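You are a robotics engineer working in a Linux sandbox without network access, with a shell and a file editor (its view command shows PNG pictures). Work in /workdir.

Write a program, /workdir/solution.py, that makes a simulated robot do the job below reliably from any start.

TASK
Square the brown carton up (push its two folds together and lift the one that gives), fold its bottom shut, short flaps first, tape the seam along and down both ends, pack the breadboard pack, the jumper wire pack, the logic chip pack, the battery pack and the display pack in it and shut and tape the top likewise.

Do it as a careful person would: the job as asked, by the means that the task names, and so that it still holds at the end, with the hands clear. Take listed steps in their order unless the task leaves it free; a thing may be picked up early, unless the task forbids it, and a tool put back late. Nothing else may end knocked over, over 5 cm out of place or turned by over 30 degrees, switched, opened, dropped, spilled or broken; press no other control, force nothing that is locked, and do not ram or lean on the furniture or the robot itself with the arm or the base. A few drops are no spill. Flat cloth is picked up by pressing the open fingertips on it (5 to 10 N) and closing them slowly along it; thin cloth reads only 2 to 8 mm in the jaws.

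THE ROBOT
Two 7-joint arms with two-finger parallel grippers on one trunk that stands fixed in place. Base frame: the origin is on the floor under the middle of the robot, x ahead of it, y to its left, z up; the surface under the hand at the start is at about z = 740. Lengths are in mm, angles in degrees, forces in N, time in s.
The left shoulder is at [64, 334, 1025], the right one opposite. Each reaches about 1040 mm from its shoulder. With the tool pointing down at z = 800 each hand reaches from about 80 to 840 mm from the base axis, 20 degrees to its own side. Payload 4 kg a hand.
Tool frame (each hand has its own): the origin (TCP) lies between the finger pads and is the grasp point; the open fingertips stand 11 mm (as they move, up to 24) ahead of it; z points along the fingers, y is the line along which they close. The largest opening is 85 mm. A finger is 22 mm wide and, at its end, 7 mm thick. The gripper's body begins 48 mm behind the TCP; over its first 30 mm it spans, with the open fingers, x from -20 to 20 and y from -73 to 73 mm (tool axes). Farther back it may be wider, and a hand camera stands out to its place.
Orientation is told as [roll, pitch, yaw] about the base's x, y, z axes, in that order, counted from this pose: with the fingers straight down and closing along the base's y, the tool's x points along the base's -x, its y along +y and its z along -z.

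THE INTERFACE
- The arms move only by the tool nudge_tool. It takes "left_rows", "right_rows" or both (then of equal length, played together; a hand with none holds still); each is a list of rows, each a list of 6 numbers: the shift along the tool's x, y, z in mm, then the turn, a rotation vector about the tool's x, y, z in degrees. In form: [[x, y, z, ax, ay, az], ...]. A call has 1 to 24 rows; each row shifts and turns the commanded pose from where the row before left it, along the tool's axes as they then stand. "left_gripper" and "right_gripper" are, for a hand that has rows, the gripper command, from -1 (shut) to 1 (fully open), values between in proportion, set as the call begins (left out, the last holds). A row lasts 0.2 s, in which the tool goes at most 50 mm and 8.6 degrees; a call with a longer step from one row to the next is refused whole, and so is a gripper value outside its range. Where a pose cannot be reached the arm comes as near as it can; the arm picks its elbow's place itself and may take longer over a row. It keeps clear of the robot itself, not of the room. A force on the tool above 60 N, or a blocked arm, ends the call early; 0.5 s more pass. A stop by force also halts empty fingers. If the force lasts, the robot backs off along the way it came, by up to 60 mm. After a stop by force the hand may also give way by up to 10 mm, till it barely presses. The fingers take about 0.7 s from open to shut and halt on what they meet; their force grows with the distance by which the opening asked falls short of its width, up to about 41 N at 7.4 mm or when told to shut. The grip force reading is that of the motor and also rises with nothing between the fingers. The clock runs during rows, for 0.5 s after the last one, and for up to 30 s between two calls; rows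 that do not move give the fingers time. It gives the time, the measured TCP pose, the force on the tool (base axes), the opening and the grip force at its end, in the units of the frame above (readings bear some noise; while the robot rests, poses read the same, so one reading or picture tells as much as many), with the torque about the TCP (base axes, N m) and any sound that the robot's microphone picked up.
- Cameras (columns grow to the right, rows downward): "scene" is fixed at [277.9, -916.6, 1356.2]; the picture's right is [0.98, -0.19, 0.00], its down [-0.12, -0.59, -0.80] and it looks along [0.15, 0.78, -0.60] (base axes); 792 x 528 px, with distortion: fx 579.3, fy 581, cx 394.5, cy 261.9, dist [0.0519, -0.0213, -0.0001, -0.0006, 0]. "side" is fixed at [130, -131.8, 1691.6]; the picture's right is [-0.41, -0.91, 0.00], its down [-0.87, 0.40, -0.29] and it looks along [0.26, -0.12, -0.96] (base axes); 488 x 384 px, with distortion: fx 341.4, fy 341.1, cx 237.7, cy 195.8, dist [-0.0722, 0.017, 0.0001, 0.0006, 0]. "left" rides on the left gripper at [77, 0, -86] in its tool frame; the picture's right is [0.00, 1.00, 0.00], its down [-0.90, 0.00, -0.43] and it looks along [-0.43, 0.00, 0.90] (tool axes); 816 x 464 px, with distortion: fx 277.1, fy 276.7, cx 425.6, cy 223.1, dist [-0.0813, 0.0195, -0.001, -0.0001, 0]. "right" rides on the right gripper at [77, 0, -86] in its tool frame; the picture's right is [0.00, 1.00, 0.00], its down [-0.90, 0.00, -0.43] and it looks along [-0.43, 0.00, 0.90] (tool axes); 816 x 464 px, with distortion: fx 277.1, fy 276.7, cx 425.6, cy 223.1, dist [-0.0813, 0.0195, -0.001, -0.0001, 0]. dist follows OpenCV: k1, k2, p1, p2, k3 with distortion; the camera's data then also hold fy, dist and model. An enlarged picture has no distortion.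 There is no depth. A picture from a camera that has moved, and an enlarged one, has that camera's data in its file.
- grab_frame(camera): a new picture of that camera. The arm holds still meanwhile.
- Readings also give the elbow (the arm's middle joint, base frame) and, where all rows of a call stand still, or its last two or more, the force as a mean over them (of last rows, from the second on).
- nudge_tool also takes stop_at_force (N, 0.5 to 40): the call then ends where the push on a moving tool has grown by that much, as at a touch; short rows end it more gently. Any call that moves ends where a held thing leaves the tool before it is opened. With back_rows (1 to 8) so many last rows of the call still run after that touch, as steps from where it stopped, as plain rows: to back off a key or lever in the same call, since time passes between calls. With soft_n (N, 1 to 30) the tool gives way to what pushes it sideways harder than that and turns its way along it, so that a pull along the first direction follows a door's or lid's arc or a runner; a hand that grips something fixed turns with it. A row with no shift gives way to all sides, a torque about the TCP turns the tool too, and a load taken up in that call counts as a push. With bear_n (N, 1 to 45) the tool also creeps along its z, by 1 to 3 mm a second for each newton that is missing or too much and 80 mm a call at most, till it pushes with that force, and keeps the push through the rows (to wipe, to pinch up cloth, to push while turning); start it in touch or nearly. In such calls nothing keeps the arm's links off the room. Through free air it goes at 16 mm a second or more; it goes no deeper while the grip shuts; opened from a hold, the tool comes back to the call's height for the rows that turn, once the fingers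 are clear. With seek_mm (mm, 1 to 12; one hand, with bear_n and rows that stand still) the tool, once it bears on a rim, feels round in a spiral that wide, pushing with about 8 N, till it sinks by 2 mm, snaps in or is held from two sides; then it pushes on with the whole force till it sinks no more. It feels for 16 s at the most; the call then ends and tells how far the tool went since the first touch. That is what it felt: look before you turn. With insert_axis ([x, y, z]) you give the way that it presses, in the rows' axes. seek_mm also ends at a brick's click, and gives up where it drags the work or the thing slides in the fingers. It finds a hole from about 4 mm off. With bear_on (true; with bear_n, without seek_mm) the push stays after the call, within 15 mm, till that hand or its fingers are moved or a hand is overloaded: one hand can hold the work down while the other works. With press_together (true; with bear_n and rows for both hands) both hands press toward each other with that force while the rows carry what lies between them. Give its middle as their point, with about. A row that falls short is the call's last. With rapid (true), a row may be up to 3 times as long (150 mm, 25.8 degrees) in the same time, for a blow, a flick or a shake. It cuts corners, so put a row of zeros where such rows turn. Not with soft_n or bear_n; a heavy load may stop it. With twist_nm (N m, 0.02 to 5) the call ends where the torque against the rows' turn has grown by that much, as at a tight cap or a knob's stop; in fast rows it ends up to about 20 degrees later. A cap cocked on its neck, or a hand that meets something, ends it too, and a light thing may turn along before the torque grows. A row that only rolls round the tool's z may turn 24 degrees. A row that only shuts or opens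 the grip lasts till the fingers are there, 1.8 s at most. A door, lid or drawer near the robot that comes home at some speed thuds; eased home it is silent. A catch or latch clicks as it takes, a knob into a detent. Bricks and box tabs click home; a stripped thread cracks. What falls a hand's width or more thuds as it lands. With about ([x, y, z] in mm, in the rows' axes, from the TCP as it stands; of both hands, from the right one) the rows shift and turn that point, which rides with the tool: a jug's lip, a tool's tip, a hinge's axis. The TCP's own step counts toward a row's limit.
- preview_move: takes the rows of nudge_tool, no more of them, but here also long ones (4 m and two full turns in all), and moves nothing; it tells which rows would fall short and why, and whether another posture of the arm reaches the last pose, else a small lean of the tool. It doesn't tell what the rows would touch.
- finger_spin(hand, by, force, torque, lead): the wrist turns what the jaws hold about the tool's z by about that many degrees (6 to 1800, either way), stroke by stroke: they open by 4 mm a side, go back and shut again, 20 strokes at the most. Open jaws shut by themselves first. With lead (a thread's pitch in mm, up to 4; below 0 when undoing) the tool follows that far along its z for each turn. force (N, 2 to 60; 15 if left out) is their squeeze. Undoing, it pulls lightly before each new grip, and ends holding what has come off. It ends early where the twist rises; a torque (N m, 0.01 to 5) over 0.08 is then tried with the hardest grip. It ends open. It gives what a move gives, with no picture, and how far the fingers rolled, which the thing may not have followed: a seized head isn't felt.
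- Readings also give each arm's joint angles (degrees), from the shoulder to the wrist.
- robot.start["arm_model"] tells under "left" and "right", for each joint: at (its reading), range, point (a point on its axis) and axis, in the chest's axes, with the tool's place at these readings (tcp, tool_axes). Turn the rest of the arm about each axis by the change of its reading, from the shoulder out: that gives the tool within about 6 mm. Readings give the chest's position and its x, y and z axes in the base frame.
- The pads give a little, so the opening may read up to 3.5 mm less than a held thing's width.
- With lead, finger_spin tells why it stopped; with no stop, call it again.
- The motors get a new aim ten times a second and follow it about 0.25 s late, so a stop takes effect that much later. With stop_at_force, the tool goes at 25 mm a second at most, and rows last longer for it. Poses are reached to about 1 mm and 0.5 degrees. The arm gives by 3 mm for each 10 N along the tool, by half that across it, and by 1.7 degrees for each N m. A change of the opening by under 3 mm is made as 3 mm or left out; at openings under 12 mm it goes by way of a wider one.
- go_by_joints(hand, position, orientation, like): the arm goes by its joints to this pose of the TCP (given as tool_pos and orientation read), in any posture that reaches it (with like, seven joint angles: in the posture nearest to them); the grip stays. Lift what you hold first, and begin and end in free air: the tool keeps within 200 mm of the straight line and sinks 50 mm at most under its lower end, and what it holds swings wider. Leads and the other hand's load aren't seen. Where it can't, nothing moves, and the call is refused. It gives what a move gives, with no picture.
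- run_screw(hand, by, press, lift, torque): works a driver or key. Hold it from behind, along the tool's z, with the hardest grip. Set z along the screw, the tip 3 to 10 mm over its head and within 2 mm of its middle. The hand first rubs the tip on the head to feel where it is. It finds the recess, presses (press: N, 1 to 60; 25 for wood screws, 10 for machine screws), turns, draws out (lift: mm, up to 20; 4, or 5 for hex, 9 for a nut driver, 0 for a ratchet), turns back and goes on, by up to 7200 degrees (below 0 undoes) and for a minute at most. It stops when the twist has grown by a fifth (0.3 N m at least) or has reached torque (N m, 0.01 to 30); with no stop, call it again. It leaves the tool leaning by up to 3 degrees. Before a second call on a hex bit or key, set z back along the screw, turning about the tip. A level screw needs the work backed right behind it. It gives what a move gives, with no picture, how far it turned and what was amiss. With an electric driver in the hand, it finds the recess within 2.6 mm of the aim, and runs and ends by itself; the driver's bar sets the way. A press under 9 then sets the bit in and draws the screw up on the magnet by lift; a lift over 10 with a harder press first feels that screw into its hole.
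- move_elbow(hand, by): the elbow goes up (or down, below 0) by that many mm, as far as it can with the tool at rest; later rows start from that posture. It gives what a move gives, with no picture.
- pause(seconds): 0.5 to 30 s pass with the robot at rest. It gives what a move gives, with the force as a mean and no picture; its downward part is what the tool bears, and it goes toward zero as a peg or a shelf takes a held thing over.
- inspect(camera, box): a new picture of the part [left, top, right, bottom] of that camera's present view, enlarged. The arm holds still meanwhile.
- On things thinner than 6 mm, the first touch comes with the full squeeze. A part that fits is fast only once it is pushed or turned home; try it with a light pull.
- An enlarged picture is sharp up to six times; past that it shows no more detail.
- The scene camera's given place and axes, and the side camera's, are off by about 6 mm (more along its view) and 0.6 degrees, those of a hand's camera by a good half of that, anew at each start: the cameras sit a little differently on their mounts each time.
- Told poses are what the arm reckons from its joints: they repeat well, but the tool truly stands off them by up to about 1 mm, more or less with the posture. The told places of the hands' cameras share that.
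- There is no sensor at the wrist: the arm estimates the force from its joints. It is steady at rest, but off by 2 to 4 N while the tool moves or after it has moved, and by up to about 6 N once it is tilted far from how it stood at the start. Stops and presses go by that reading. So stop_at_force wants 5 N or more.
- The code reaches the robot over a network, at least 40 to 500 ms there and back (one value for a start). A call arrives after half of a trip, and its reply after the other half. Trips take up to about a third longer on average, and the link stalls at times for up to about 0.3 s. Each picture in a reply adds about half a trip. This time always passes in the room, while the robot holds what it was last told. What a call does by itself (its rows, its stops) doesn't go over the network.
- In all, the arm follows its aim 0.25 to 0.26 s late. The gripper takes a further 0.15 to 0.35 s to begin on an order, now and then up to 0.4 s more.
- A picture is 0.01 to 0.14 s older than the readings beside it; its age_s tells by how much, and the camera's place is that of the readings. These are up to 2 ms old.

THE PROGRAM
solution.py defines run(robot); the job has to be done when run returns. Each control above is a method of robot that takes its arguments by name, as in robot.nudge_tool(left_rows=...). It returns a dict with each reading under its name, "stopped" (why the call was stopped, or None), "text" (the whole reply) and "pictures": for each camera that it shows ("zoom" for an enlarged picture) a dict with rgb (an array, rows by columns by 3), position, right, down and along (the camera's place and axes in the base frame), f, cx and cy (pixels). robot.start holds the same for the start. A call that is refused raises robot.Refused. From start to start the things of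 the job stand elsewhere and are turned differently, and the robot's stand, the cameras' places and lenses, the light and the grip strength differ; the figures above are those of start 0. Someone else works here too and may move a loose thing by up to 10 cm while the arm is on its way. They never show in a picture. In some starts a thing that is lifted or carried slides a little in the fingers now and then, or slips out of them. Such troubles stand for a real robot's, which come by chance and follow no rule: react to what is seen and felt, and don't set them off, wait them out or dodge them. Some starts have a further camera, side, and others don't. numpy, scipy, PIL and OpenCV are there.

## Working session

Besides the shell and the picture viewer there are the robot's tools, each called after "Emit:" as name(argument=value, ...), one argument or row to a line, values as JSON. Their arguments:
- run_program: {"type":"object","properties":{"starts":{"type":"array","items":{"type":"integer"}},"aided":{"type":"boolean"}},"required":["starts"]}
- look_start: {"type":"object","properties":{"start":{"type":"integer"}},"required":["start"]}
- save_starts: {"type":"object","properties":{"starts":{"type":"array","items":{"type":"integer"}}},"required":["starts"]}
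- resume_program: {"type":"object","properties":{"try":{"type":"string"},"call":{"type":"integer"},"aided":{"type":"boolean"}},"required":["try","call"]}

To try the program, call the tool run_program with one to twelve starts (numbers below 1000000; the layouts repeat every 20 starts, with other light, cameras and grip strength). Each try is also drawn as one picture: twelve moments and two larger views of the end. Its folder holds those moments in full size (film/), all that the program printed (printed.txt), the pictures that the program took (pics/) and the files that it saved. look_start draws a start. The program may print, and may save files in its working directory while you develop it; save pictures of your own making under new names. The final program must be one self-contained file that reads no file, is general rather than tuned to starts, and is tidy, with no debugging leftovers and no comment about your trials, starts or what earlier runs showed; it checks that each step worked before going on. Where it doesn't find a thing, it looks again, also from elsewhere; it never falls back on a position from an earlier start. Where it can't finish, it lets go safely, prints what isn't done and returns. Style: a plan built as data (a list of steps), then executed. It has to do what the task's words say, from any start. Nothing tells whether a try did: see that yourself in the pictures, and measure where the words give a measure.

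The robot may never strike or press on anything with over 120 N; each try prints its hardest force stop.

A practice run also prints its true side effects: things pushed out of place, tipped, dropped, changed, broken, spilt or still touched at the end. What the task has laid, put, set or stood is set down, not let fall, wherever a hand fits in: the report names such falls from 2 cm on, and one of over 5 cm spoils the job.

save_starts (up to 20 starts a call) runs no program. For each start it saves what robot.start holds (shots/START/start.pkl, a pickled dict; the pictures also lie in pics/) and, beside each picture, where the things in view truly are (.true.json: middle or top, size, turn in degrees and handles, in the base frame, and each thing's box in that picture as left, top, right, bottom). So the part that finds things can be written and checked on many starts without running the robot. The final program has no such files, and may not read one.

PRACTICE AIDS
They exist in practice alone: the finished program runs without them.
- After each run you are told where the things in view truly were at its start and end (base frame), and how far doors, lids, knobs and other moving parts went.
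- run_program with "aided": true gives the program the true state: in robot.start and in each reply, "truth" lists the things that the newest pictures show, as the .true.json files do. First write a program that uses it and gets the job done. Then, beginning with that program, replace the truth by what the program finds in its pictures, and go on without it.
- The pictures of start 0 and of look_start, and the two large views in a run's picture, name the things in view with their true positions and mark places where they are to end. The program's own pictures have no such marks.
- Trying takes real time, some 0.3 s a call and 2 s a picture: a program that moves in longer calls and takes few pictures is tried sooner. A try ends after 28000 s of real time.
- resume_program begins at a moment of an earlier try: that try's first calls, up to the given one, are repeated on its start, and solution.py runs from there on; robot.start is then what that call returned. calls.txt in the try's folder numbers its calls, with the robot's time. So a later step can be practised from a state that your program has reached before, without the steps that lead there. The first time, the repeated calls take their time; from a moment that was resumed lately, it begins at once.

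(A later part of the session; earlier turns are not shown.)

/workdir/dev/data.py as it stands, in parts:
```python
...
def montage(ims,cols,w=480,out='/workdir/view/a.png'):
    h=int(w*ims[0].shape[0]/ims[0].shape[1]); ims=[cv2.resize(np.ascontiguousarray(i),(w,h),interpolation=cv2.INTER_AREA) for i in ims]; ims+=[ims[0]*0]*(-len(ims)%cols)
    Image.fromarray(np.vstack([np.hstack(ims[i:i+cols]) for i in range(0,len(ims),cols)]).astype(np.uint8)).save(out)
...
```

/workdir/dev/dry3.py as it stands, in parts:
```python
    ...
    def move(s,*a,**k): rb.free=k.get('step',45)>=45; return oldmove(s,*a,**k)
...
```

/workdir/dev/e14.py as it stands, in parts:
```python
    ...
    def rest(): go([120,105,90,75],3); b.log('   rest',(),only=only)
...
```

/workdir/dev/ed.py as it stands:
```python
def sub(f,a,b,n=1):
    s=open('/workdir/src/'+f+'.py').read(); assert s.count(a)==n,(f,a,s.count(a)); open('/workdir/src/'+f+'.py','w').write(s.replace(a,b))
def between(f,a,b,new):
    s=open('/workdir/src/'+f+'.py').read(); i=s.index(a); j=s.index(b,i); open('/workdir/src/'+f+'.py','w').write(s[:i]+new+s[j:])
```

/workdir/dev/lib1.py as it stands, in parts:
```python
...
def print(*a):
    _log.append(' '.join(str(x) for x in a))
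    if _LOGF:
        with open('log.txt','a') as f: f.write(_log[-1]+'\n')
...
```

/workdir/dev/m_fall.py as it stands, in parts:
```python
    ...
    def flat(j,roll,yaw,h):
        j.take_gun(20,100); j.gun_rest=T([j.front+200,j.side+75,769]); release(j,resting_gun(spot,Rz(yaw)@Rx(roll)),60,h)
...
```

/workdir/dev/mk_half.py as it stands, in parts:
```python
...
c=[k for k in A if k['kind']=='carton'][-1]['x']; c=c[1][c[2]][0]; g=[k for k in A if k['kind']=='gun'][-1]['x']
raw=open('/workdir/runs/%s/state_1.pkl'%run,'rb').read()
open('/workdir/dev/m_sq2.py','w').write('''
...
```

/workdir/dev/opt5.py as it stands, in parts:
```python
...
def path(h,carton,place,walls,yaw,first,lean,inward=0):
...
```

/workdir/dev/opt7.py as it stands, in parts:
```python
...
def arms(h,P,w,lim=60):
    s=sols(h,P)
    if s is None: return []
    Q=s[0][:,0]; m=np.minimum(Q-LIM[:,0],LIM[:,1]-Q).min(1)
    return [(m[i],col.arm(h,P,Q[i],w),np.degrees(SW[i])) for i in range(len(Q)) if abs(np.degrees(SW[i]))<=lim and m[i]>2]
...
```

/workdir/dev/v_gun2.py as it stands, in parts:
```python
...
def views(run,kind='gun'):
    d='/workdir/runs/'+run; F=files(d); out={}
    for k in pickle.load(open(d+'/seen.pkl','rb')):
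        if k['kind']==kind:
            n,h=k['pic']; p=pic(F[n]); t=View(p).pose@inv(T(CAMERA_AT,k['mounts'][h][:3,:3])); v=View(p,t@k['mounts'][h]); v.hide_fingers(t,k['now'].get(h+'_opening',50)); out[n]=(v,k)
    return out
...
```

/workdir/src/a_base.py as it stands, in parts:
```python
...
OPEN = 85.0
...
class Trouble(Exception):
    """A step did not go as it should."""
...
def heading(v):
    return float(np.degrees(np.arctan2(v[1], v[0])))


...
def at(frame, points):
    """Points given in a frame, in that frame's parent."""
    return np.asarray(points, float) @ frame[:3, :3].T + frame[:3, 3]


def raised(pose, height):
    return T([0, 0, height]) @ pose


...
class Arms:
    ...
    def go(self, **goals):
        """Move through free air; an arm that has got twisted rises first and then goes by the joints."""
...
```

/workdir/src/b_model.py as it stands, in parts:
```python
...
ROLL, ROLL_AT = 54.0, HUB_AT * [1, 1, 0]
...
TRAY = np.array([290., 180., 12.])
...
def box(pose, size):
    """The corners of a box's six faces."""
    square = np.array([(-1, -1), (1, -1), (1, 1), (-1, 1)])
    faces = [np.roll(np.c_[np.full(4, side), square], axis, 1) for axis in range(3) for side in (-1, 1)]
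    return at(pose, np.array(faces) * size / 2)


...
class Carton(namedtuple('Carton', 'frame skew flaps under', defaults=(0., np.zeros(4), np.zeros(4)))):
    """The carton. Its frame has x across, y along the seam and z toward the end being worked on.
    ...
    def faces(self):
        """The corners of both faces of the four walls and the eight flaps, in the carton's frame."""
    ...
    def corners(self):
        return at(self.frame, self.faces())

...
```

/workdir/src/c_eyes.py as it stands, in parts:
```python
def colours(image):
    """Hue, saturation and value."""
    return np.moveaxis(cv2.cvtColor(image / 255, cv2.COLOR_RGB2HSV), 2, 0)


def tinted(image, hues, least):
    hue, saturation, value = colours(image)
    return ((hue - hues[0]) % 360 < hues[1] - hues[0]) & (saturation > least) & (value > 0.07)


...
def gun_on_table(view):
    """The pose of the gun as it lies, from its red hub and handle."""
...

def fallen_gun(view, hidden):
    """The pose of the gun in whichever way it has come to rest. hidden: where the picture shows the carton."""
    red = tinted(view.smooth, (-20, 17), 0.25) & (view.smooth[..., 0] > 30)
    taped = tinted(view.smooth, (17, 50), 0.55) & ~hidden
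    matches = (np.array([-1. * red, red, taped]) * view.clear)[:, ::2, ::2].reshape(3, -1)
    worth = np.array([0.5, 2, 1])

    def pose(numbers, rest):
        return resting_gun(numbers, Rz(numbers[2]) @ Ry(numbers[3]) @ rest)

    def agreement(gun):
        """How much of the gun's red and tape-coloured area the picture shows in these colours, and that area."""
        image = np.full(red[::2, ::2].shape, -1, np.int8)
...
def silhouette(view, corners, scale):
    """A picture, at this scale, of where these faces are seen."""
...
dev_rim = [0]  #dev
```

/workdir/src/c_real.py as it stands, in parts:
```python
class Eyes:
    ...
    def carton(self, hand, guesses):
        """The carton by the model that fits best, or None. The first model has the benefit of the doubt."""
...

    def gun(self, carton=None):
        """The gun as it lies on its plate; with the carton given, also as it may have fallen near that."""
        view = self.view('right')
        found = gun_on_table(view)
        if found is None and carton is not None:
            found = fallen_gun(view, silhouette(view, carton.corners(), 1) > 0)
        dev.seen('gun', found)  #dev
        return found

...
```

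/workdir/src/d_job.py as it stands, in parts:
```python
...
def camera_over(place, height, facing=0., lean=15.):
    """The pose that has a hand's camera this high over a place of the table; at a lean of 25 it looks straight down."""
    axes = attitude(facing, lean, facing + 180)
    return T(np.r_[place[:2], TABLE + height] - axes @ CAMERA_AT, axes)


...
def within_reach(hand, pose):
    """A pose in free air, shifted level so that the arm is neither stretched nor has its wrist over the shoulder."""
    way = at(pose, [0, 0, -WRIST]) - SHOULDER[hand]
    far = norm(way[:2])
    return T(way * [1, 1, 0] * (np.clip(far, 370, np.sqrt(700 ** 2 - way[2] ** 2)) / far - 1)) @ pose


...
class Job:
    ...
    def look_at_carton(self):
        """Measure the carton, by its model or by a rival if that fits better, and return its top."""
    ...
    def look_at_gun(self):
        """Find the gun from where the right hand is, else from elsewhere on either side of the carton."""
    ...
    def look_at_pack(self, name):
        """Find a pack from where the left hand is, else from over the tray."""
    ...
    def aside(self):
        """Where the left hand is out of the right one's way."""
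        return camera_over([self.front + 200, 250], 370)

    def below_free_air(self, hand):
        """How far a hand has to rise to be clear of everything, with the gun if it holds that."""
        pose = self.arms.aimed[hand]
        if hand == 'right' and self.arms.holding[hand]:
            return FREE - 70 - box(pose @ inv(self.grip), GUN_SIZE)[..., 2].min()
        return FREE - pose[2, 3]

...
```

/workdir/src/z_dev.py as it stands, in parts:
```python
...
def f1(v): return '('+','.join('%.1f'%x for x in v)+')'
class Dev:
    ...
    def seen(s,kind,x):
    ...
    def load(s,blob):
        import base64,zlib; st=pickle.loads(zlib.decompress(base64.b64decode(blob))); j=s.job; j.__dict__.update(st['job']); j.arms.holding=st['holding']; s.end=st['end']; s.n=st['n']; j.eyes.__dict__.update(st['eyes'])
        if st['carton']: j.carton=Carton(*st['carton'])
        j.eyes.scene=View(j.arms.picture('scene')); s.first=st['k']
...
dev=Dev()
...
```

```bash
cd /workdir && cat src/a_base.py; cat dev/m_fall.py; cat dev/v_gun3.py; cat dev/v_gun2.py | head -40
```

```text
"""Square a flat carton, tape its bottom shut, pack five packs in it and tape its top shut.

Lengths are in mm, angles in degrees, forces in N. Poses are 4x4 matrices in the base frame.
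"""
import re
from collections import namedtuple
from contextlib import suppress

import cv2
import numpy as np
from scipy.optimize import least_squares, minimize
from scipy.spatial.transform import Rotation

TABLE = 740.0
HANDS = ('left', 'right')
SIDE = {'left': 1, 'right': -1}
SHOULDER = {'left': np.array([64., 334., 1025.]), 'right': np.array([64., -334., 1025.])}
UPPER_ARM, FOREARM = 421.0, 314.5
WRIST = 310.0       # from the grasp point back to the wrist
FINGER = 11.0       # half the width of a finger
OPEN = 85.0
CAMERA_AT = np.array([77., 0., -86.])
HAND = np.array([(x, side * y, z) for x, y, z in ((105, 20, -100), (85, 50, -150), (20, 75, -65), (-20, 75, -65), (-56, 20, -100))
                 for side in (-1, 1)])      # the outline of a hand with its camera


class Trouble(Exception):
    """A step did not go as it should."""


class OutOfReach(Trouble):
    """An arm fell short of a pose."""


class Dropped(Trouble):
    """A held thing has left the fingers."""


# ---------------------------------------------------------------- geometry

inv = np.linalg.inv
norm = np.linalg.norm
UP = np.array([0, 0, 1.])
DOWN = np.diag([-1., 1., -1.])


def cos(a):
    return np.cos(np.radians(a))


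def sin(a):
    return np.sin(np.radians(a))


def wrap(a, period=360):
    return (a + period / 2) % period - period / 2


def heading(v):
    return float(np.degrees(np.arctan2(v[1], v[0])))


def Rx(a):
    return np.array([[1, 0, 0], [0, cos(a), -sin(a)], [0, sin(a), cos(a)]])


def Ry(a):
    return np.array([[cos(a), 0, sin(a)], [0, 1, 0], [-sin(a), 0, cos(a)]])


def Rz(a):
    return np.array([[cos(a), -sin(a), 0], [sin(a), cos(a), 0], [0, 0, 1]])


def T(position=(0, 0, 0), rotation=None):
    pose = np.eye(4)
    pose[:3, 3] = position
    if rotation is not None:
        pose[:3, :3] = rotation
    return pose


def at(frame, points):
    """Points given in a frame, in that frame's parent."""
    return np.asarray(points, float) @ frame[:3, :3].T + frame[:3, 3]


def raised(pose, height):
    return T([0, 0, height]) @ pose


def step_between(a, b):
    """The shift and the turn from pose a to pose b, in a's axes."""
    d = inv(a) @ b
    return np.r_[d[:3, 3], Rotation.from_matrix(d[:3, :3]).as_rotvec(degrees=True)]


def swing(lean, toward):
    return Rz(toward) @ Ry(lean) @ Rz(-toward)


def attitude(facing, lean=0., toward=0.):
    """Tool axes with the camera on the side `facing` and the wrist leaning toward `toward`."""
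    return swing(lean, toward) @ Rz(facing + 180) @ DOWN


def lean_and_facing(pose):
    """The inverse of attitude(), with the lean as a vector."""
    up = -pose[:3, 2]
    lean, toward = np.degrees(np.arccos(np.clip(up[2], -1, 1))), heading(up)
    return lean * np.array([cos(toward), sin(toward)]), heading(swing(lean, toward).T @ pose[:3, 0])


def tip_ahead(opening):
    """How far the fingertips stand ahead of the grasp point."""
    return 11 + 57.15 * (np.sqrt(1 - (opening / 114.3 - 0.087) ** 2) - 0.754)


def tips_at(point, axes, opening):
    """The pose that has the middle of the fingertips at a point."""
    return T(np.asarray(point, float) - axes[:, 2] * tip_ahead(opening), axes)


def touching(point, normal, axes, opening):
    """The pose whose foremost fingertip edge lies at a point of a surface with this normal."""
    normal = np.asarray(normal, float)
    shift = sum(axes[:, i] * half * np.tanh(6 * axes[:, i] @ normal)
                for i, half in ((0, FINGER), (1, opening / 2 + 7)))
    return tips_at(np.asarray(point, float) + shift, axes, opening)


def posture(hand, pose, swing=0.):
    """The joint angles for a pose: elbow up and wrist bent forward, or elbow swung out and forearm least twisted."""
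    side, reach = SIDE[hand], at(pose, [0, 0, -WRIST]) - SHOULDER[hand]
    bend = np.degrees(np.arccos(np.clip((reach @ reach - UPPER_ARM ** 2 - FOREARM ** 2) / (2 * UPPER_ARM * FOREARM), -1, 1)))
    pitch = heading([reach[2], norm(reach[:2])]) - heading([UPPER_ARM + FOREARM * cos(bend), FOREARM * sin(bend)])
    upper = Rotation.from_rotvec(-side * swing * reach / norm(reach), degrees=True).as_matrix() @ Rz(heading(reach)) @ Ry(pitch)
    shoulder = Rotation.from_matrix(upper).as_euler('ZYZ', degrees=True) if swing else [heading(reach), pitch, 0]
    wrist = Rotation.from_matrix((upper @ Ry(bend)).T @ pose[:3, :3] @ Rz(180)).as_euler('ZYZ', degrees=True)
    if swing and abs(wrist[0]) > 90:
        wrist = wrap(wrist * [1, -1, 1] + [180, 0, 180])
    return np.r_[shoulder, bend, wrist] * [-side, 1, side, 1, side, 1, side]


# ---------------------------------------------------------------- the arms

class Arms:
    """Moves the hands through lists of poses and keeps the newest readings."""

    def __init__(self, robot):
        self.robot = robot
        self.now = robot.start
        self.aimed = {}                         # the commanded poses
        self.facing = {}                        # their facing, counted on past a full turn
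        self.bearing = {}                       # poses with which a hand keeps pressing
        self.holding = {h: 0 for h in HANDS}    # the width of what a hand holds
        self.sounds = []
        for hand in HANDS:
            self.take_stock(hand)

    def call(self, name, **args):
        try:
            reply = getattr(self.robot, name)(**args)
        except self.robot.Refused as refusal:
            raise Trouble('%s was refused: %s' % (name, refusal))
        if 'left_tool_pos' in reply:
            self.now = reply
        self.sounds += re.findall(r'heard: (.*)', reply['text'])
        dev.called(self, name, reply)  #dev
        return reply

    def pose(self, hand):
        turn = Rotation.from_euler('xyz', self.now[hand + '_orientation'], degrees=True)
        return T(self.now[hand + '_tool_pos'], turn.as_matrix() @ DOWN)

    def force(self, hand): #dev
        return np.array(self.now[hand + '_wrist_force'], float) #dev
 #dev
    def opening(self, hand):
        return self.now[hand + '_opening']

    def give(self, hand):
        """How far the hand is pushed off its commanded place."""
        return self.pose(hand)[:3, 3] - self.aimed[hand][:3, 3]

    def is_near(self, hand, pose, shift=20, turn=5):
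        step = step_between(self.aimed[hand], pose)
        return norm(step[:3]) < shift and norm(step[3:]) < turn

    def outward(self, hand, pose):
        return heading(pose[:3, 3] - SHOULDER[hand])

    def take_stock(self, hand):
        """Read the pose, and from the last joint how far the wrist is wound."""
        self.aimed[hand] = pose = self.pose(hand)
        wound = self.outward(hand, pose) - SIDE[hand] * self.now[hand + '_joint angles'][6]
        self.facing[hand] = wound + wrap(lean_and_facing(pose)[1] - wound)

    def knots(self, hand, poses):
        """Position, lean and facing of each pose, rolling the way that the wrist can."""
        knots, last = [], self.facing[hand]
        for pose in poses:
            lean, facing = lean_and_facing(pose)
            middle = last if abs(wrap(facing - last)) < 30 else self.outward(hand, pose)
            last = middle + wrap(facing - middle)
            knots.append(np.r_[pose[:3, 3], lean, last])
        return knots

    @staticmethod
    def pose_of(knot):
        return T(knot[:3], attitude(knot[5], norm(knot[3:5]), heading(knot[3:5])))

    def level_way(self, hand, goal):
        """Poses on the way to a goal that differs from the hand's pose by a shift and a turn about the upright."""
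        first, last = self.knots(hand, [self.aimed[hand], goal])
        count = int(abs(last[5] - first[5]) / 23) + 1
        return [T(knot[:3], Rz(knot[5] - last[5]) @ goal[:3, :3]) for knot in np.linspace(first, last, count + 1)[1:]]

    def divide(self, goals, step, turn):
        """Cut the hands' ways into rows of equal number."""
        count = max(len(poses) for poses in goals.values())
        knots = {h: self.knots(h, [self.aimed[h]] + p + p[-1:] * (count - len(p))) for h, p in goals.items()}
        ways = {h: k[:1] for h, k in knots.items()}
        for i in range(count):
            rows = 1
            while True:
                parts = {h: np.linspace(k[i], k[i + 1], rows + 1) for h, k in knots.items()}
                need = max(max(norm(p[1, :3] - p[0, :3]) / step, abs(p[1, 5] - p[0, 5]) / 20,
                               max(norm(step_between(self.pose_of(a), self.pose_of(b))[3:])
                                   for a, b in zip(p, p[1:])) / turn) for p in parts.values())
                if need <= 1.001:
                    break
                rows = max(rows + 1, int(rows * need))
            for hand, part in parts.items():
                ways[hand] += list(part[1:])
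        return ways

    def move(self, left=None, right=None, lw=None, rw=None, step=45., turn=8., wait=0, **options):
        """Go through poses with either hand or both; lw and rw are openings, set at the outset.

        Returns True if a touch that was asked for ended the move.
        """
        goals, openings = {}, {'left': lw, 'right': rw}
        for hand, poses in (('left', left), ('right', right)):
            if poses is not None:
                self.bearing.pop(hand, None)
                goals[hand] = list(poses) if isinstance(poses, list) else [poses]
            elif hand in self.bearing or openings[hand] is not None:
                goals[hand] = [self.bearing.get(hand, self.aimed[hand])]
        ways = {h: way + way[-1:] * wait for h, way in self.divide(goals, step, turn).items()}
        grips = {h + '_gripper': float(np.clip(w / 42.5 - 1, -1, 1)) for h, w in openings.items() if w is not None}
        done, total = 0, len(next(iter(ways.values()))) - 1
        while done < total:
            end = min(total, done + 24)
            rows = {}
            for hand, way in ways.items():
                poses = [self.pose_of(knot) for knot in way[done:end + 1]]
                rows[hand + '_rows'] = [step_between(a, b).tolist() for a, b in zip(poses, poses[1:])]
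                self.aimed[hand], self.facing[hand] = poses[-1], way[end][5]
            reply = self.call('nudge_tool', **rows, **grips, **options)
            short = 'out of reach' in reply['text']
            if reply['stopped'] or short:
                for hand in HANDS if reply['stopped'] else ways:
                    self.take_stock(hand)
            self.check_holds()
            if short:
                raise OutOfReach('a pose was out of reach')
            if reply['stopped'] and 'left the tool' in reply['text']:
                row = min(total, done + int(re.search(r'stopped in row (\d+)', reply['text']).group(1)))
                rest = {h: [self.pose_of(k) for k in way[row:]] for h, way in ways.items() if h not in self.bearing}
                return self.move(**rest, lw=lw, rw=rw, step=max(step, 20.), turn=8.3, **options)
            if reply['stopped'] and 'as was asked' in reply['text']:
                return True
            if reply['stopped']:
                raise Trouble('the arm was stopped: %s' % reply['stopped'])
            done, grips = end, {}
        return False

    def move_one(self, hand, poses=None, opening=None, **options):
        return self.move(**{hand: poses, hand[0] + 'w': opening}, **options)

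    def check_holds(self):
        for hand, width in self.holding.items():
            if width and self.opening(hand) < width / 2:
                self.holding[hand] = 0
                raise Dropped('the %s hand lost what it held' % hand)

    def keep_pressing(self, hand):
        self.bearing[hand] = self.aimed[hand]

    def fly(self, hand, pose, swing=0.):
        """Go to a pose by the joints, with the elbow swung out by this angle."""
        angles = Rotation.from_matrix(pose[:3, :3] @ DOWN).as_euler('xyz', degrees=True)
        self.call('go_by_joints', hand=hand, position=pose[:3, 3].tolist(), orientation=angles.tolist(),
                  like=posture(hand, pose, swing).tolist())
        self.take_stock(hand)
        self.check_holds()

    def go(self, **goals):
        """Move through free air; an arm that has got twisted rises first and then goes by the joints."""
        for hand in HANDS:
            joints, goal = self.now[hand + '_joint angles'], goals.get(hand)
            twisted = abs(joints[0]) > 130 or joints[1] < 3 or abs(joints[2]) > 60 or abs(joints[4]) > 120 or joints[5] < 0
            if goal is not None and twisted:
                rise = goal[2, 3] - self.aimed[hand][2, 3]
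                if rise > 20:
                    with suppress(OutOfReach):
                        self.move_one(hand, raised(self.aimed[hand], rise))
                self.fly(hand, goal)
        self.move(**goals)

    def pause(self, seconds):
        self.call('pause', seconds=seconds)

    def picture(self, camera):
        return self.call('grab_frame', camera=camera)['pictures'][camera]


def setup(job):
    dev.last=-1; a=job.arms
    for k,st in enumerate(plan()[:3]): dev.k=k; carry_out(job,*st)
    dev.k=5; spot=np.array([job.front+190,job.place[1]-250])
    def release(j,goal,w,gap=0):
        g=j.grip; a.move(right=[raised(goal@g,80),raised(goal@g,20+gap)],step=25)
        a.move(right=raised(goal@g,gap-8),step=5,stop_at_force=7); a.holding['right']=0; a.move(rw=w,wait=4)
        out=a.aimed['right']@T([0,0,-70]); a.move(right=[out,raised(out,200)],step=15); j.gun=goal
    def nose(j,yaw):
        j.take_gun(10,100); j.gun_rest=T([j.front+200,j.side+75,769])
        a.move(right=a.level_way('right',raised(resting_gun(spot,Rz(yaw))@j.grip,260)))
        release(j,resting_gun(spot,Rz(yaw)@Ry(50)@Rx(-90)),60)
    def byroll(j,f):
        j.look_at_gun(); j.look_at_gun(); gun=j.gun
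        grip=inv(gun)@T(at(gun,ROLL_AT)+20*UP,attitude(wrap(heading(gun[:3,2])+90,180)))
        a.go(right=raised(gun@grip,200),rw=OPEN); j.lift_gun(grip,56,80); release(j,resting_gun(spot,f(gun[:3,:3])),OPEN)
    def flat(j,roll,yaw,h):
        j.take_gun(20,100); j.gun_rest=T([j.front+200,j.side+75,769]); release(j,resting_gun(spot,Rz(yaw)@Rx(roll)),60,h)
    def do(name,*f):
        dev.log('== test',name); ok=carry_out(job,name,*f); a.picture('scene'); dev.log('  ok',ok); return ok
    tests=[[('nose',nose,-150),('right',Job.put_gun_down),('nose',nose,-160),('hub',byroll,lambda R:Rotation.from_rotvec(64*np.cross(UP,R[:,2]),degrees=True).as_matrix()@R),('right',Job.put_gun_down)],
           [('E',flat,85,0,25),('right',Job.put_gun_down),('over',flat,110,10,70),('right',Job.put_gun_down)]]
    for t in tests[int(job.front>260)]:
        if not do(*t): break
from v_gun2 import *
ims=[]
def show(run,ns,kind='gun'):
    V=views(run,kind); C=[k for k in pickle.load(open('/workdir/runs/%s/seen.pkl'%run,'rb')) if k['kind']=='carton']
    for n in ns or sorted(V):
        v,k=V[n]; c=[x for x in C if x['pic'][0]<n]; hid=np.zeros(v.clear.shape,bool)
        if c: c=c[-1]['x']; hid=silhouette(v,Carton(*c[1][c[2]][0]).corners(),1)>0
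        t=time.time(); dev_rim[:]=[None,0,0]; g=fallen_gun(v,hid); tr=k['truth'].get('red tape gun')
        print(run,n,None if g is None else (f1(g[:3,3]),'%.0f'%heading(g[:3,0]),f1(g[2,:3]*10)),dev_rim[1],'%.2f'%dev_rim[2],'%.1fs'%(time.time()-t),tr and (tr['centre'],tr['yaw']))
        im=v.rgb.copy()
        if dev_rim[0] is not None:
            I=np.full(v.clear[::2,::2].shape,-1,np.int8); I.flat[dev_rim[0][1]]=dev_rim[0][0]; dev_rim[0]=I.repeat(2,0).repeat(2,1)
            for col,c in ((0,(255,255,255)),(1,(0,0,255)),(2,(255,0,255))): cv2.drawContours(im,cv2.findContours((dev_rim[0]==col).astype(np.uint8),cv2.RETR_LIST,1)[0],-1,c,1)
        ims.append(im)
if __name__=='__main__':
    show('062_start114',[386,388,390,393]); show('062_start127',[122,141,143,145,147]); show('051_start18',[394]); show('062_start114',list(views('062_start114','pack'))[:2],'pack'); show('062_start116',list(views('062_start116','carton'))[2:5],'carton'); montage([ims[i] for i in(1,2,7,9)],2,600)
from v_moved import *
def views(run,kind='gun'):
    d='/workdir/runs/'+run; F=files(d); out={}
    for k in pickle.load(open(d+'/seen.pkl','rb')):
        if k['kind']==kind:
            n,h=k['pic']; p=pic(F[n]); t=View(p).pose@inv(T(CAMERA_AT,k['mounts'][h][:3,:3])); v=View(p,t@k['mounts'][h]); v.hide_fingers(t,k['now'].get(h+'_opening',50)); out[n]=(v,k)
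    return out
def ortho(v,P,z,s=3,xr=(-170,170),yr=(-85,85)):
    xs=np.arange(*xr,1/s); ys=np.arange(yr[1],yr[0],-1/s); X,Y=np.meshgrid(xs,ys)
    im=v.sample(v.rgb,v.pixels(at(P,np.stack([X,Y,0*X+z],-1))).reshape(*X.shape,2)).copy()
    for x in range(-150,151,50): cv2.line(im,(int((x-xr[0])*s),0),(int((x-xr[0])*s),len(ys)),(0,0,255),1)
    for y in (-50,0,50): cv2.line(im,(0,int((yr[1]-y)*s)),(len(xs),int((yr[1]-y)*s)),(0,0,255),1)
    return im
if __name__=='__main__':
    V=views('062_start114'); P=T([358,-635,767],Rz(42)@Rx(180))
    n0=min(V); A=V[n0+2][1]['x']; print(V[390][1]['now'].keys())
    montage([ortho(V[390][0],P,-29),ortho(V[n0+2][0],A,24.5),ortho(V[390][0],P,-10),ortho(V[n0][0],A,10)],2,760)
```

```bash
cd /workdir && cp -r src dev/src_063 && cat > /tmp/e1.py <<'EOF'
from ed import *
sub('c_eyes.py','''def fallen_gun(view, hidden):
    """The pose of the gun in whichever way it has come to rest. hidden: where the picture shows the carton."""
    red = tinted(view.smooth, (-20, 17), 0.25) & (view.smooth[..., 0] > 30)
    taped = tinted(view.smooth, (17, 50), 0.55) & ~hidden
''','''def fallen_gun(view):
    """The pose of the gun in whichever way it has come to rest, by drawing it over the picture's colours."""
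    red = tinted(view.smooth, (-20, 17), 0.25) & (view.smooth[..., 0] > 30)
    taped = tinted(view.smooth, (17, 50), 0.55)
''')
between('c_real.py','    def gun(self, carton=None):',"        dev.seen('gun', found)",'''    def gun(self, others=None):
        """The gun as it lies on its plate; with the faces of the other things given, also as it may have fallen."""
        view = self.view('right')
        found = gun_on_table(view)
        if found is None and others is not None:
            view.clear[silhouette(view, others, 1) > 0] = 0
            found = fallen_gun(view)
''')
EOF
cat dev/ed.py; ./py /tmp/e1.py; sed -n '/def gun(self/,/return found/p' src/c_real.py; ls runs | tail -5; grep -n "gun\|==\|TROUBLE" runs/063_start1/log.txt | cut -c1-170 | tail -40
```

```text
def sub(f,a,b,n=1):
    s=open('/workdir/src/'+f+'.py').read(); assert s.count(a)==n,(f,a,s.count(a)); open('/workdir/src/'+f+'.py','w').write(s.replace(a,b))
def between(f,a,b,new):
    s=open('/workdir/src/'+f+'.py').read(); i=s.index(a); j=s.index(b,i); open('/workdir/src/'+f+'.py','w').write(s[:i]+new+s[j:])
    def gun(self, carton=None):
        """The gun as it lies on its plate; with the carton given, also as it may have fallen near that."""
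        view = self.view('right')
        found = gun_on_table(view)
        if found is None and carton is not None:
            found = fallen_gun(view, silhouette(view, carton.corners(), 1) > 0)
        dev.seen('gun', found)  #dev
        return found
062_start127
063_start0
063_start1
063_start15
063_start8
45:  gun #106 None
46:  gun #109 None
47:  gun #112 (524.2,-322.5) 45 up(-3.5,9.4,0.0)
48:  gun #113 None
49:  gun #116 None
50:  gun #119 None
51:  gun #122 (433.1,-308.3) 12 up(1.0,10.0,0.0) err (0.1,2.7,3.1) 0.1
53:TROUBLE the arm was stopped: stopped in row 9 (right hand): the force on the tool passed its limit at 70 N (the readings are from after the stop); the commanded pose i
55:  gun #131 None
56:  gun #134 None
57:  gun #137 None
58:  gun #140 None
59:  gun #143 (566.4,-288.9) 37 up(-2.0,0.0,-9.8)
60:  gun #144 None
61:  gun #147 None
62:  gun #150 None
63:  gun #153 None
64:  gun #156 (542.1,-277.0) 43 up(-1.2,0.0,-9.9)
66:TROUBLE the arm was stopped: stopped in row 9 (right hand): the force on the tool passed its limit at 60 N (the readings are from after the stop); the commanded pose i
68:  gun #165 None
69:  gun #168 (440.7,-328.8) 11 up(1.2,9.9,0.0) err (-1.3,0.2,-0.7) -0.1
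70:  gun #169 None
71:  gun #172 (448.9,-328.0) 11 up(0.9,10.0,0.0) err (6.9,1.0,4.6) -0.4
72:gun #180 t347 |l d(0.1,-0.2,0.2) F(0,0,-2) w85 |r d(-2.1,0.8,-2.3) F(1,1,-7) w58 M-0.12 R(177.4,-32.4,133.5) | C(307,-171,861)y-69 t90 rbf=8
75:  gun #186 (447.3,-525.9) 165 up(0.0,0.0,10.0) err (1.3,0.1,0.0) -1.4
76:  gun #191 (444.9,-529.0) 166 up(0.0,0.0,10.0) err (-1.1,-3.0,0.0) -0.2
77:  gun #193 (445.9,-527.7) 166 up(0.0,0.0,10.0) err (-0.1,-1.7,0.0) 0.2
78:gun #198 t385 |l d(0.1,-0.2,0.2) F(1,1,-1) w85 |r d(-3.8,2.0,1.8) F(0,1,-5) w22 M-0.04 R(-68.4,-216.9,151.6) | C(307,-171,861)y-69 t90 rbf=8
84:  gun #208 (477.6,-664.8) -0 up(0.0,0.0,10.0) err (0.6,3.2,0.0) -0.1
86:== test over
87:  gun #211 (478.0,-665.2) 0 up(0.0,0.0,10.0) err (1.0,2.8,0.0) 0.1
88:  gun #213 (477.9,-665.7) 0 up(0.0,0.0,10.0) err (0.9,2.3,0.0) 0.2
89:gun #218 t421 |l d(0.1,-0.2,0.0) F(1,-0,-0) w85 |r d(-0.6,0.9,-1.0) F(1,-0,-7) w22 M-0.04 R(274.1,-437.5,-40.4) | C(307,-171,861)y-69 t90
94:TROUBLE the arm was stopped: stopped in row 6 (right hand): the arm was blocked (forearm on something outside); the commanded pose is now the measured one ['flat:1970'
101:  gun #226 None
104:  gun #229 (298.7,-434.0) 82 up(0.6,0.0,-10.0)
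105:TROUBLE the tape gun has fallen over ['flat:1970', 'take_gun:1594']
112:TROUBLE the arm was stopped: stopped in row 22 (right hand): the arm was blocked; the commanded pose is now the measured one ['flat:1970', 'take_gun:1591', 'go:310', 
122:TROUBLE the arm was stopped: stopped in row 4 (right hand): the arm was blocked (forearm on something outside); the commanded pose is now the measured one ['flat:1970
134:TROUBLE the arm was stopped: stopped in row 2 (right hand): the arm was blocked (forearm on something outside); the commanded pose is now the measured one ['flat:1970Traceback (most recent call last):
  File "/tmp/e1.py", line 2, in <module>
    sub('c_eyes.py','''def fallen_gun(view, hidden):
    ~~~^^^^^^^^^^^^^^^^^^^^^^^^^^^^^^^^^^^^^^^^^^^^^
        """The pose of the gun in whichever way it has come to rest. hidden: where the picture shows the carton."""
        ^^^^^^^^^^^^^^^^^^^^^^^^^^^^^^^^^^^^^^^^^^^^^^^^^^^^^^^^^^^^^^^^^^^^^^^^^^^^^^^^^^^^^^^^^^^^^^^^^^^^^^^^^^^
    ...<5 lines>...
        taped = tinted(view.smooth, (17, 50), 0.55)
        ^^^^^^^^^^^^^^^^^^^^^^^^^^^^^^^^^^^^^^^^^^^
    ''')
    ^^^^
  File "/workdir/dev/ed.py", line 2, in sub
    s=open('/workdir/src/'+f+'.py').read(); assert s.count(a)==n,(f,a,s.count(a)); open('/workdir/src/'+f+'.py','w').write(s.replace(a,b))
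      ~~~~^^^^^^^^^^^^^^^^^^^^^^^^^
FileNotFoundError: [Errno 2] No such file or directory: '/workdir/src/c_eyes.py.py'
```

```bash
cd /workdir && sed -i "s/'c_eyes.py'/'c_eyes'/; s/'c_real.py'/'c_real'/" /tmp/e1.py && cat >> /tmp/e1.py <<'EOF'
between('d_job','    def look_at_gun(self):','    def look_at_pack(','''    def look_at_gun(self):
        """Find the gun from where the right hand is, else from elsewhere on either side of the carton."""
        gun = self.eyes.gun()
        if gun is None:
            self.arms.move(right=raised(self.arms.aimed['right'], max(self.below_free_air('right'), 0)))
            with suppress(Trouble):
                self.look_at_carton()
        others = np.r_[self.carton.corners(), box(self.tray, TRAY + [0, 0, 50])]
        for place, facing in ((at(self.gun, ROLL_AT), 0), ([self.front + 130, self.side + 170], 55),
                              ([self.front + 130, self.place[1] + 130], -55), (self.place + [140, -100], 0)):
            if gun is None:
                self.arms.go(left=self.aside(), right=within_reach('right', camera_over(place, 370, facing, 22)), rw=OPEN)
                gun = self.eyes.gun(others)
        if gun is None:
            raise Trouble('the tape gun was not found')
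        self.gun = gun

''')
sub('d_job','''        arms.move(right=raised(self.gun @ grip, 35), step=20)
        if arms.move(right=self.gun @ grip, step=6, stop_at_force=12):
''','''        if arms.move(right=[raised(self.gun @ grip, 35), self.gun @ grip], step=6, stop_at_force=12):
''')
EOF
./py /tmp/e1.py && cat > dev/v_gun3.py <<'EOF'
from v_gun2 import *
ims=[]
def show(run,ns,kind='gun',after=False):
    V=views(run,kind); S=pickle.load(open('/workdir/runs/%s/seen.pkl'%run,'rb')); C=[k for k in S if k['kind']=='carton']
    st=pickle.load(open('/workdir/runs/%s/state_1.pkl'%run,'rb')) if os.path.exists('/workdir/runs/%s/state_1.pkl'%run) else None
    for n in ns or sorted(V):
        v,k=V[n]; c=[x for x in C if x['pic'][0]<n]; faces=[]
        if c: c=c[-1]['x']; faces.append(Carton(*c[1][c[2]][0]).corners())
        if st: faces.append(box(st['job']['tray'],TRAY+[0,0,50]))
        if faces: v.clear[silhouette(v,np.concatenate(faces),1)>0]=0
        t=time.time(); dev_rim[:]=[None,0,0]; g=fallen_gun(v); tr=k['truth'].get('red tape gun')
        print(run,n,None if g is None else (f1(g[:3,3]),'%.0f'%heading(g[:3,0]),f1(g[2,:3]*10)),dev_rim[1],'%.2f'%dev_rim[2],'%.1fs'%(time.time()-t),tr and (tr['centre'],tr['yaw']))
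        im=v.rgb.copy(); im[v.clear==0]//=2
        if dev_rim[0] is not None:
            I=np.full(v.clear[::2,::2].shape,-1,np.int8); I.flat[dev_rim[0][1]]=dev_rim[0][0]; dev_rim[0]=I.repeat(2,0).repeat(2,1)
            for col,c in ((0,(255,255,255)),(1,(0,0,255)),(2,(255,0,255))): cv2.drawContours(im,cv2.findContours((dev_rim[0]==col).astype(np.uint8),cv2.RETR_LIST,1)[0],-1,c,1)
        ims.append(im)
if __name__=='__main__':
    show('062_start114',[388,390,393]); show('062_start127',[141,143,145]); show('063_start1',[112,122,143,156,168,172]); montage([ims[i] for i in(6,7,8,10)],2,600)
EOF
sed -i '1a import os' dev/v_gun3.py; ./build; ./py dev/v_gun3.py | cut -c1-200
```

```text
062_start114 388 None [-679. -220.   -0.  490.  447.] 0.39 1.0s None
062_start114 390 ('(357.4,-637.1,764.4)', '41', '(0.2,0.0,-10.0)') [  47. 1089.  -47.  435.  551.] 0.68 1.0s None
062_start114 393 None [ -853.  -168. -1236.   438.  -451.] 0.36 0.9s None
062_start127 141 None 0 0.00 0.1s None
062_start127 143 None 0 0.00 0.1s None
062_start127 145 ('(277.9,-631.1,781.2)', '-7', '(5.7,-8.2,0.0)') [  85.  357.  248. 1457. 1141.] 0.76 1.0s None
063_start1 112 None [-704. -132. -173.  -17. -440.] 0.28 1.1s None
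063_start1 122 None [ -28. -145.  -71.  -52.  -33.] 0.26 1.0s ([433.0, -311.0, 786.0], 12.0)
063_start1 143 None [-732. -139. -181.  -55.  -14.] 0.27 1.0s None
063_start1 156 None [-709. -133. -164.   77. -187.] 0.31 1.1s None
063_start1 168 None [-611. -236.  -13. -185. -178.] 0.27 0.9s ([442.0, -329.0, 786.0], 11.0)
063_start1 172 None [-682. -275. -101. -108. -363.] 0.25 0.8s ([442.0, -329.0, 786.0], 11.0)
```

View /workdir/view/a.png

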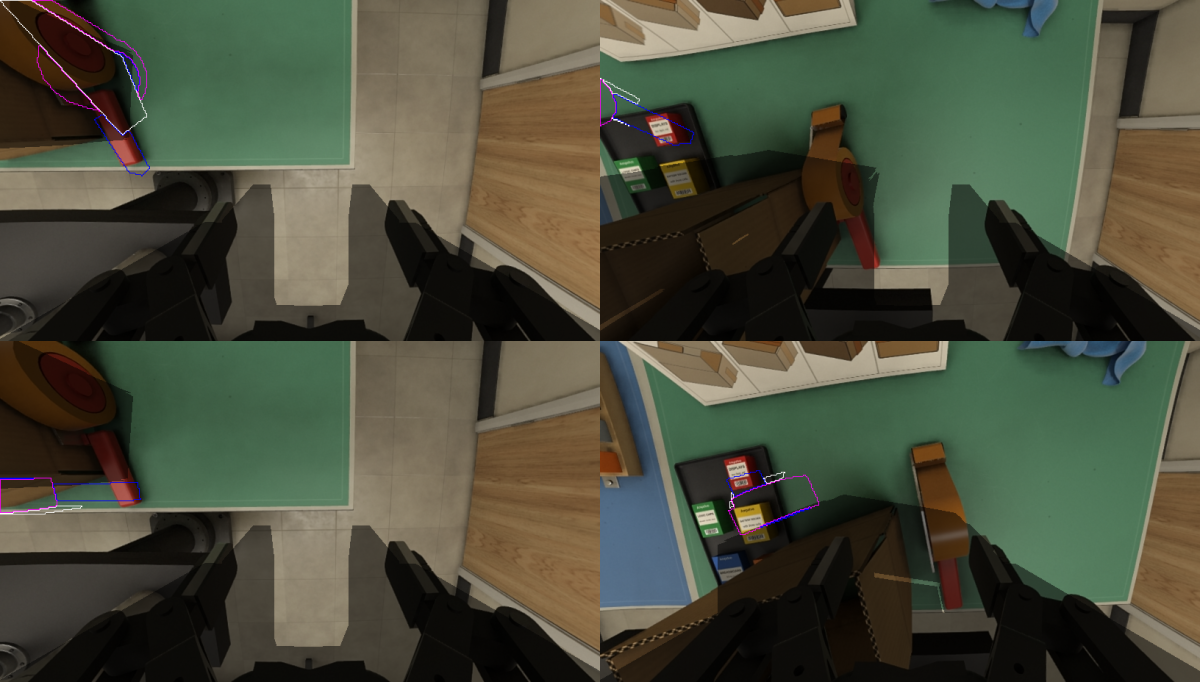

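```bash
cd /workdir && cat /tmp/c.py; sed -n 1,200p dev/dry3.py | head -120; grep -h "gun #\|^gun\|tipped\|laid\|== test" runs/063_start15/log.txt | cut -c1-120 | head -30
```

```text
def run(robot):
    job=Job(robot); dev.begin(job); dev.k=5; job.survey(); job.carton=Carton(T(np.r_[job.place,TABLE+121],Rz(taping_yaw(job.place)))).folded(50,50,88)
    job.gun_home=job.gun_rest=T([job.front+200,job.side+75,769])
    def settle(c=None):
        g=job.gun; up=g[2,:3]
        if .5<up[2]<.99: R=Rotation.align_vectors([UP],[g[:3,2]])[0].as_matrix()@g[:3,:3]; g=resting_gun(at(g,ROLL_AT),R)
        return g
    job.eyes.gun=settle
    for rest,yaw,pl in CASES:
        job.arms.fly('right',camera_over([480,-560],420)); job.gun=resting_gun(np.array([job.front+pl[0],pl[1]]),Rz(yaw)@GUN_RESTS[rest]); job.grip=T(); carry_out(job,'x',Job.put_gun_down)
"""dry3.py layouts [code]: the whole job on an ideal robot with ideal eyes; prints the least margins per place in the code"""
import os; os.environ['OMP_NUM_THREADS']=os.environ['OPENBLAS_NUM_THREADS']='1'
from dry import *
import traceback,linecache
SRC=''.join(open('/workdir/src/%s.py'%n).read() for n in('a_base','b_model','c_view','c_eyes','c_real','d_job','e_run','z_dev')); LINES=SRC.split('\n')
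LAY=pickle.load(open('/workdir/dev/layouts.pkl','rb'))
def boxgap(S,P,size):
    q=abs((S[:,:3]-P[:3,3])@P[:3,:3])-np.array(size)/2; d=np.linalg.norm(np.maximum(q,0),axis=1)+np.minimum(q.max(1),0)-S[:,3]; return d.min(),int(d.argmin())
def one(start,code=''):
    os.makedirs('/tmp/dry%d'%start,exist_ok=True); os.chdir('/tmp/dry%d'%start); open('log.txt','w')
    G={'__name__':'sol','print':lambda *a:None}; exec(SRC,G); L=LAY[start]['L']; ed=LAY[start]['edges']; W={}; dev=G['dev']
    def tp(n,off=90): return T(L[n]['centre'],Rz(L[n]['yaw']+off))
    world=dict(gun=tp('red tape gun',0)); tray=tp('black goods tray'); F=tp('brown carton'); F[2,3]=740
    class Eyes:
        def __init__(s,arms): s.arms=arms; s.looked=None
        def survey(s): return ed[0],ed[1],tray,G['lying_carton'](F,-87),world['gun']
        def carton(s,hand,g): s.arms.pause(.5); s.looked=s.arms.now['t']; return g[0]
        def just_looked(s): return s.looked==s.arms.now['t']
        def carton_has_moved(s,c): return False
        def tape(s,*a): return True
        def gun(s,c=None): world["gun"]=dev.job.gun; return dev.job.gun
        def grip(s,g):
            l=np.linalg.norm(G['lean_and_facing'](g)[0]); return G['gun_grip'](G.get('SLID',36) if l>25 else l)
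        def pack(s,n,near,reach,tray=None): return tp(n)
        def pack_in_hand(s,n,h): return h
    G['Eyes']=Eyes; exec(code,G)
    oldmove=G['Arms'].move
    def move(s,*a,**k): rb.free=k.get('step',45)>=45; return oldmove(s,*a,**k)
    G['Arms'].move=move
    def tag():
        fs=[f for f in traceback.extract_stack() if f.filename=='<string>' and f.name not in('call','move','move_one','both','roll','run','carry_out','go','fly','expect','check_turned','<listcomp>')]
        return '%s:%d'%(fs[-1].name,fs[-1].lineno)+('/%d'%dev.k if fs[-1].name in('tumble','look_at_carton') else '')
    def warn(kind,m,lim,info=''):
        if m<lim:
            k=(tag(),kind)
            if k not in W or m<W[k][0]: W[k]=(m,info)
    NH=len(col.hand(50)); fing=np.array([i%14<6 and i<28 for i in range(NH+14)])
    class Dry_(Dry):
        def nudge_tool(s,**a):
            job=dev.job; lastw=dict(s.w)
            for h in HANDS:
                if h+'_gripper' in a: s.w[h]=42.5*(a[h+'_gripper']+1)
                if s.w[h]<1 and s.P[h][2,3]<850 and lastw[h]>30: s.w[h]=(56 if lastw[h]>80 else 22) if h=='right' else lastw[h]-14
            for k in range(len(a.get('left_rows',a.get('right_rows')))):
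                moved=False
                for h in HANDS:
                    r=a.get(h+'_rows',[0]*99)[k]
                    if np.any(np.abs(r)>1e-6):
                        assert np.linalg.norm(r[:3])<=50 and np.linalg.norm(r[3:])<=8.6
                        s.P[h]=s.P[h]@T(r[:3],Rot.from_rotvec(r[3:],degrees=True).as_matrix()); warn(h[0]+'-joint',s.track(h),2,s.q[h].round().astype(int).tolist()); moved=True
                        warn(h[0]+'-jump',-s.jump,-40,s.q[h].round().astype(int).tolist())
                s.t+=.2
                if not moved: continue
                A={h:col.arm(h,s.P[h],s.q[h],s.w[h]) for h in HANDS}; B=dict(A)
                if job.arms.holding['right']: B['right']=np.vstack([A['right'],col.put(col.gun(),s.P['right']@inv(job.grip))])
                g=col.gap(B['left'],B['right']); warn('hands',g[0],8,[g[1].round().tolist()]+[s.q[h].round().astype(int).tolist() for h in HANDS])
                t=tag()
                if job.arms.holding['right']: warn('gun-own',col.gap(B['right'][len(A['right']):],np.vstack([A['right'][-7:],col.limb(np.array([64,-334,740.]),np.array([64,-334,1025.]),46)]))[0],45)
                if job.arms.holding['right'] and s.free: Gs=B['right'][len(A['right']):]; warn('gun-table',(Gs[:,2]-Gs[:,3]).min()-740,35)
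                for h in HANDS:
                    S=B[h]; body=A[h][~fing]
                    warn(h[0]+'-table',(body[:,2]-body[:,3]).min()-740,6)
                    d=(np.cos(np.radians(36))*(ed[0]+340-S[:,0])+np.sin(np.radians(36))*(S[:,2]-740)-S[:,3])+999*((S[:,1]<-400)|(S[:,2]-S[:,3]>1005)); warn(h[0]+'-leaflet',d.min(),0,int(d.argmin()))
                    if 'pack' not in t:
                        warn(h[0]+'-tray',*boxgap(S,tray,(290,180,12))[:1],4)
                    for n,p in G['PACKS'].items():
                        if n not in job.packed and not('pack' in t and n==[m for m in G['PACKS'] if m not in job.packed][0]): g=boxgap(S,tp(n),p.size); warn(h[0]+'-pack',g[0],4,g[1])
                    if not job.arms.holding['right'] and 'gun' not in t:
                        g=col.gap(S,col.put(col.gun(),world['gun'])); warn(h[0]+'-gun',g[0],10,g[1].round().tolist())
                    if s.free and job.carton is not None and dev.k>1:
                        c=job.carton.corners(); u=np.linspace(0,1,9)[:,None,None,None]; v=np.linspace(0,1,4)[:,None,None]
                        P=(c[:,0]+u*(c[:,1]-c[:,0])+v*(c[:,3]-c[:,0])).reshape(-1,3); g=col.gap(S,np.c_[P,0*P[:,0]]); warn(h[0]+'-carton',g[0],4)
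            s.t+=.8; r=s.rep(); r['text']+='\nheard: rip'; return r
    Dry_.__name__='Dry'; rb=Dry_(start); rb.G=G
    try: G['run'](rb)
    except SystemExit: pass
    log=open('log.txt').read()
    return start,W,rb.t,log[log.find('TROUBLE'):] if 'TROUBLE' in log else '',dev.job.place
if __name__=='__main__':
    from multiprocessing import Pool
    starts=range(20) if sys.argv[1]=='all' else [int(x) for x in sys.argv[1].split(',')]
    R=Pool(2).starmap(one,[(s,sys.argv[2] if len(sys.argv)>2 else '') for s in starts]); K={}
    for s,W,t,tr,pl in R:
        if tr: print(s,tr)
        for k,v in W.items(): K.setdefault(k,[]).append((v[0],s,v[1]))
    print('times',[int(r[2]) for r in R])
    for k,v in sorted(K.items(),key=lambda kv:int(kv[0][0].split(':')[1].split('/')[0])):
        v.sort(key=lambda x:x[0]); print(*k,'|',LINES[int(k[0].split(':')[1].split('/')[0])-1].strip()[:38],'|','n=%d'%len(v),' '.join('%d:%.0f'%(s,m) for m,s,i in v[:5]),v[0][2])
  gun #10 (495.1,-508.4) -18 up(0.0,0.0,10.0) err (1.1,2.6,0.0) -0.9
  gun #12 (495.0,-508.7) -18 up(0.0,0.0,10.0) err (1.0,2.3,0.0) -0.8
gun #17 t39 |l d(-0.3,0.8,-0.0) F(-1,-0,1) w85 |r d(-0.1,-0.6,-0.8) F(0,2,-5) w22 M-0.15 R(62.9,-299.3,-331.6) | 
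laid #21 t44 |l d(0.0,0.0,0.0) F(-1,-0,1) w85 |r d(0.0,0.0,0.0) F(-0,-0,-2) w22 M0.06 R(25.6,-305.6,-342.5) | lw=2 (1.0,
  gun #24 (481.5,-559.4) -0 up(0.0,0.0,10.0) err (1.5,2.6,0.0) -0.3
== test E
  gun #63 (481.3,-558.2) -0 up(0.0,0.0,10.0) err (1.3,3.8,0.0) -0.3
  gun #65 (482.0,-559.5) -0 up(0.0,0.0,10.0) err (2.0,2.5,0.0) -0.1
gun #70 t149 |l d(-0.1,0.1,0.2) F(1,-1,2) w85 |r d(-0.7,-0.1,-0.2) F(1,1,-4) w22 M-0.30 R(262.5,-336.5,-40.4) | C(346,-2
== test right
  gun #76 None
  gun #78 None
  gun #81 None
  gun #84 None
  gun #87 (347.6,-493.4) -10 up(5.0,-8.6,0.0) err (-1.4,1.6,0.7) 1.0
  gun #88 None
  gun #91 (348.8,-493.4) -10 up(5.1,-8.6,0.0) err (-0.2,1.6,0.6) 1.0
gun #100 t190 |l d(-0.1,-0.1,-0.0) F(-0,-0,1) w85 |r d(-0.3,-0.0,2.1) F(2,-0,-3) w54 M0.14 R(68.0,-268.7,52.6) | C(346,-
tipped #103 t196 |l d(0.0,0.0,0.0) F(-0,-0,1) w85 |r d(0.0,0.0,0.0) F(1,0,0) w54 | C(346,-222,861)y-100 t90 (-0.2,-0.3,6
  gun #106 (369.0,-518.6) -48 up(0.0,0.0,10.0) err (2.0,0.4,0.0) 0.1
  gun #110 (368.7,-517.4) -49 up(0.0,0.0,10.0) err (1.7,1.6,0.0) -0.8
  gun #113 None
gun #118 t222 |l d(0.0,0.1,-0.0) F(-1,-1,1) w85 |r d(0.6,0.9,-0.2) F(0,2,-4) w22 M-0.03 R(75.6,-416.2,150.6) | C(346,-22
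laid #121 t227 |l d(0.0,0.0,0.0) F(-1,-1,1) w85 |r d(0.0,0.0,0.0) F(1,-0,-1) w22 M-0.07 R(261.6,-335.7,-40.4) | C(346,-2
  gun #127 (480.3,-558.3) -0 up(0.0,0.0,10.0) err (1.3,2.7,0.0) -0.5
== test over
  gun #130 (480.3,-558.1) -1 up(0.0,0.0,10.0) err (1.3,2.9,0.0) -0.8
  gun #132 (480.2,-558.4) -1 up(0.0,0.0,10.0) err (1.2,2.6,0.0) -0.7
gun #137 t252 |l d(0.1,-0.1,-0.0) F(-2,-1,1) w85 |r d(-1.4,0.6,-0.2) F(1,1,-4) w22 M-0.15 R(259.6,-336.6,-40.4) | C(346,
== test right
```

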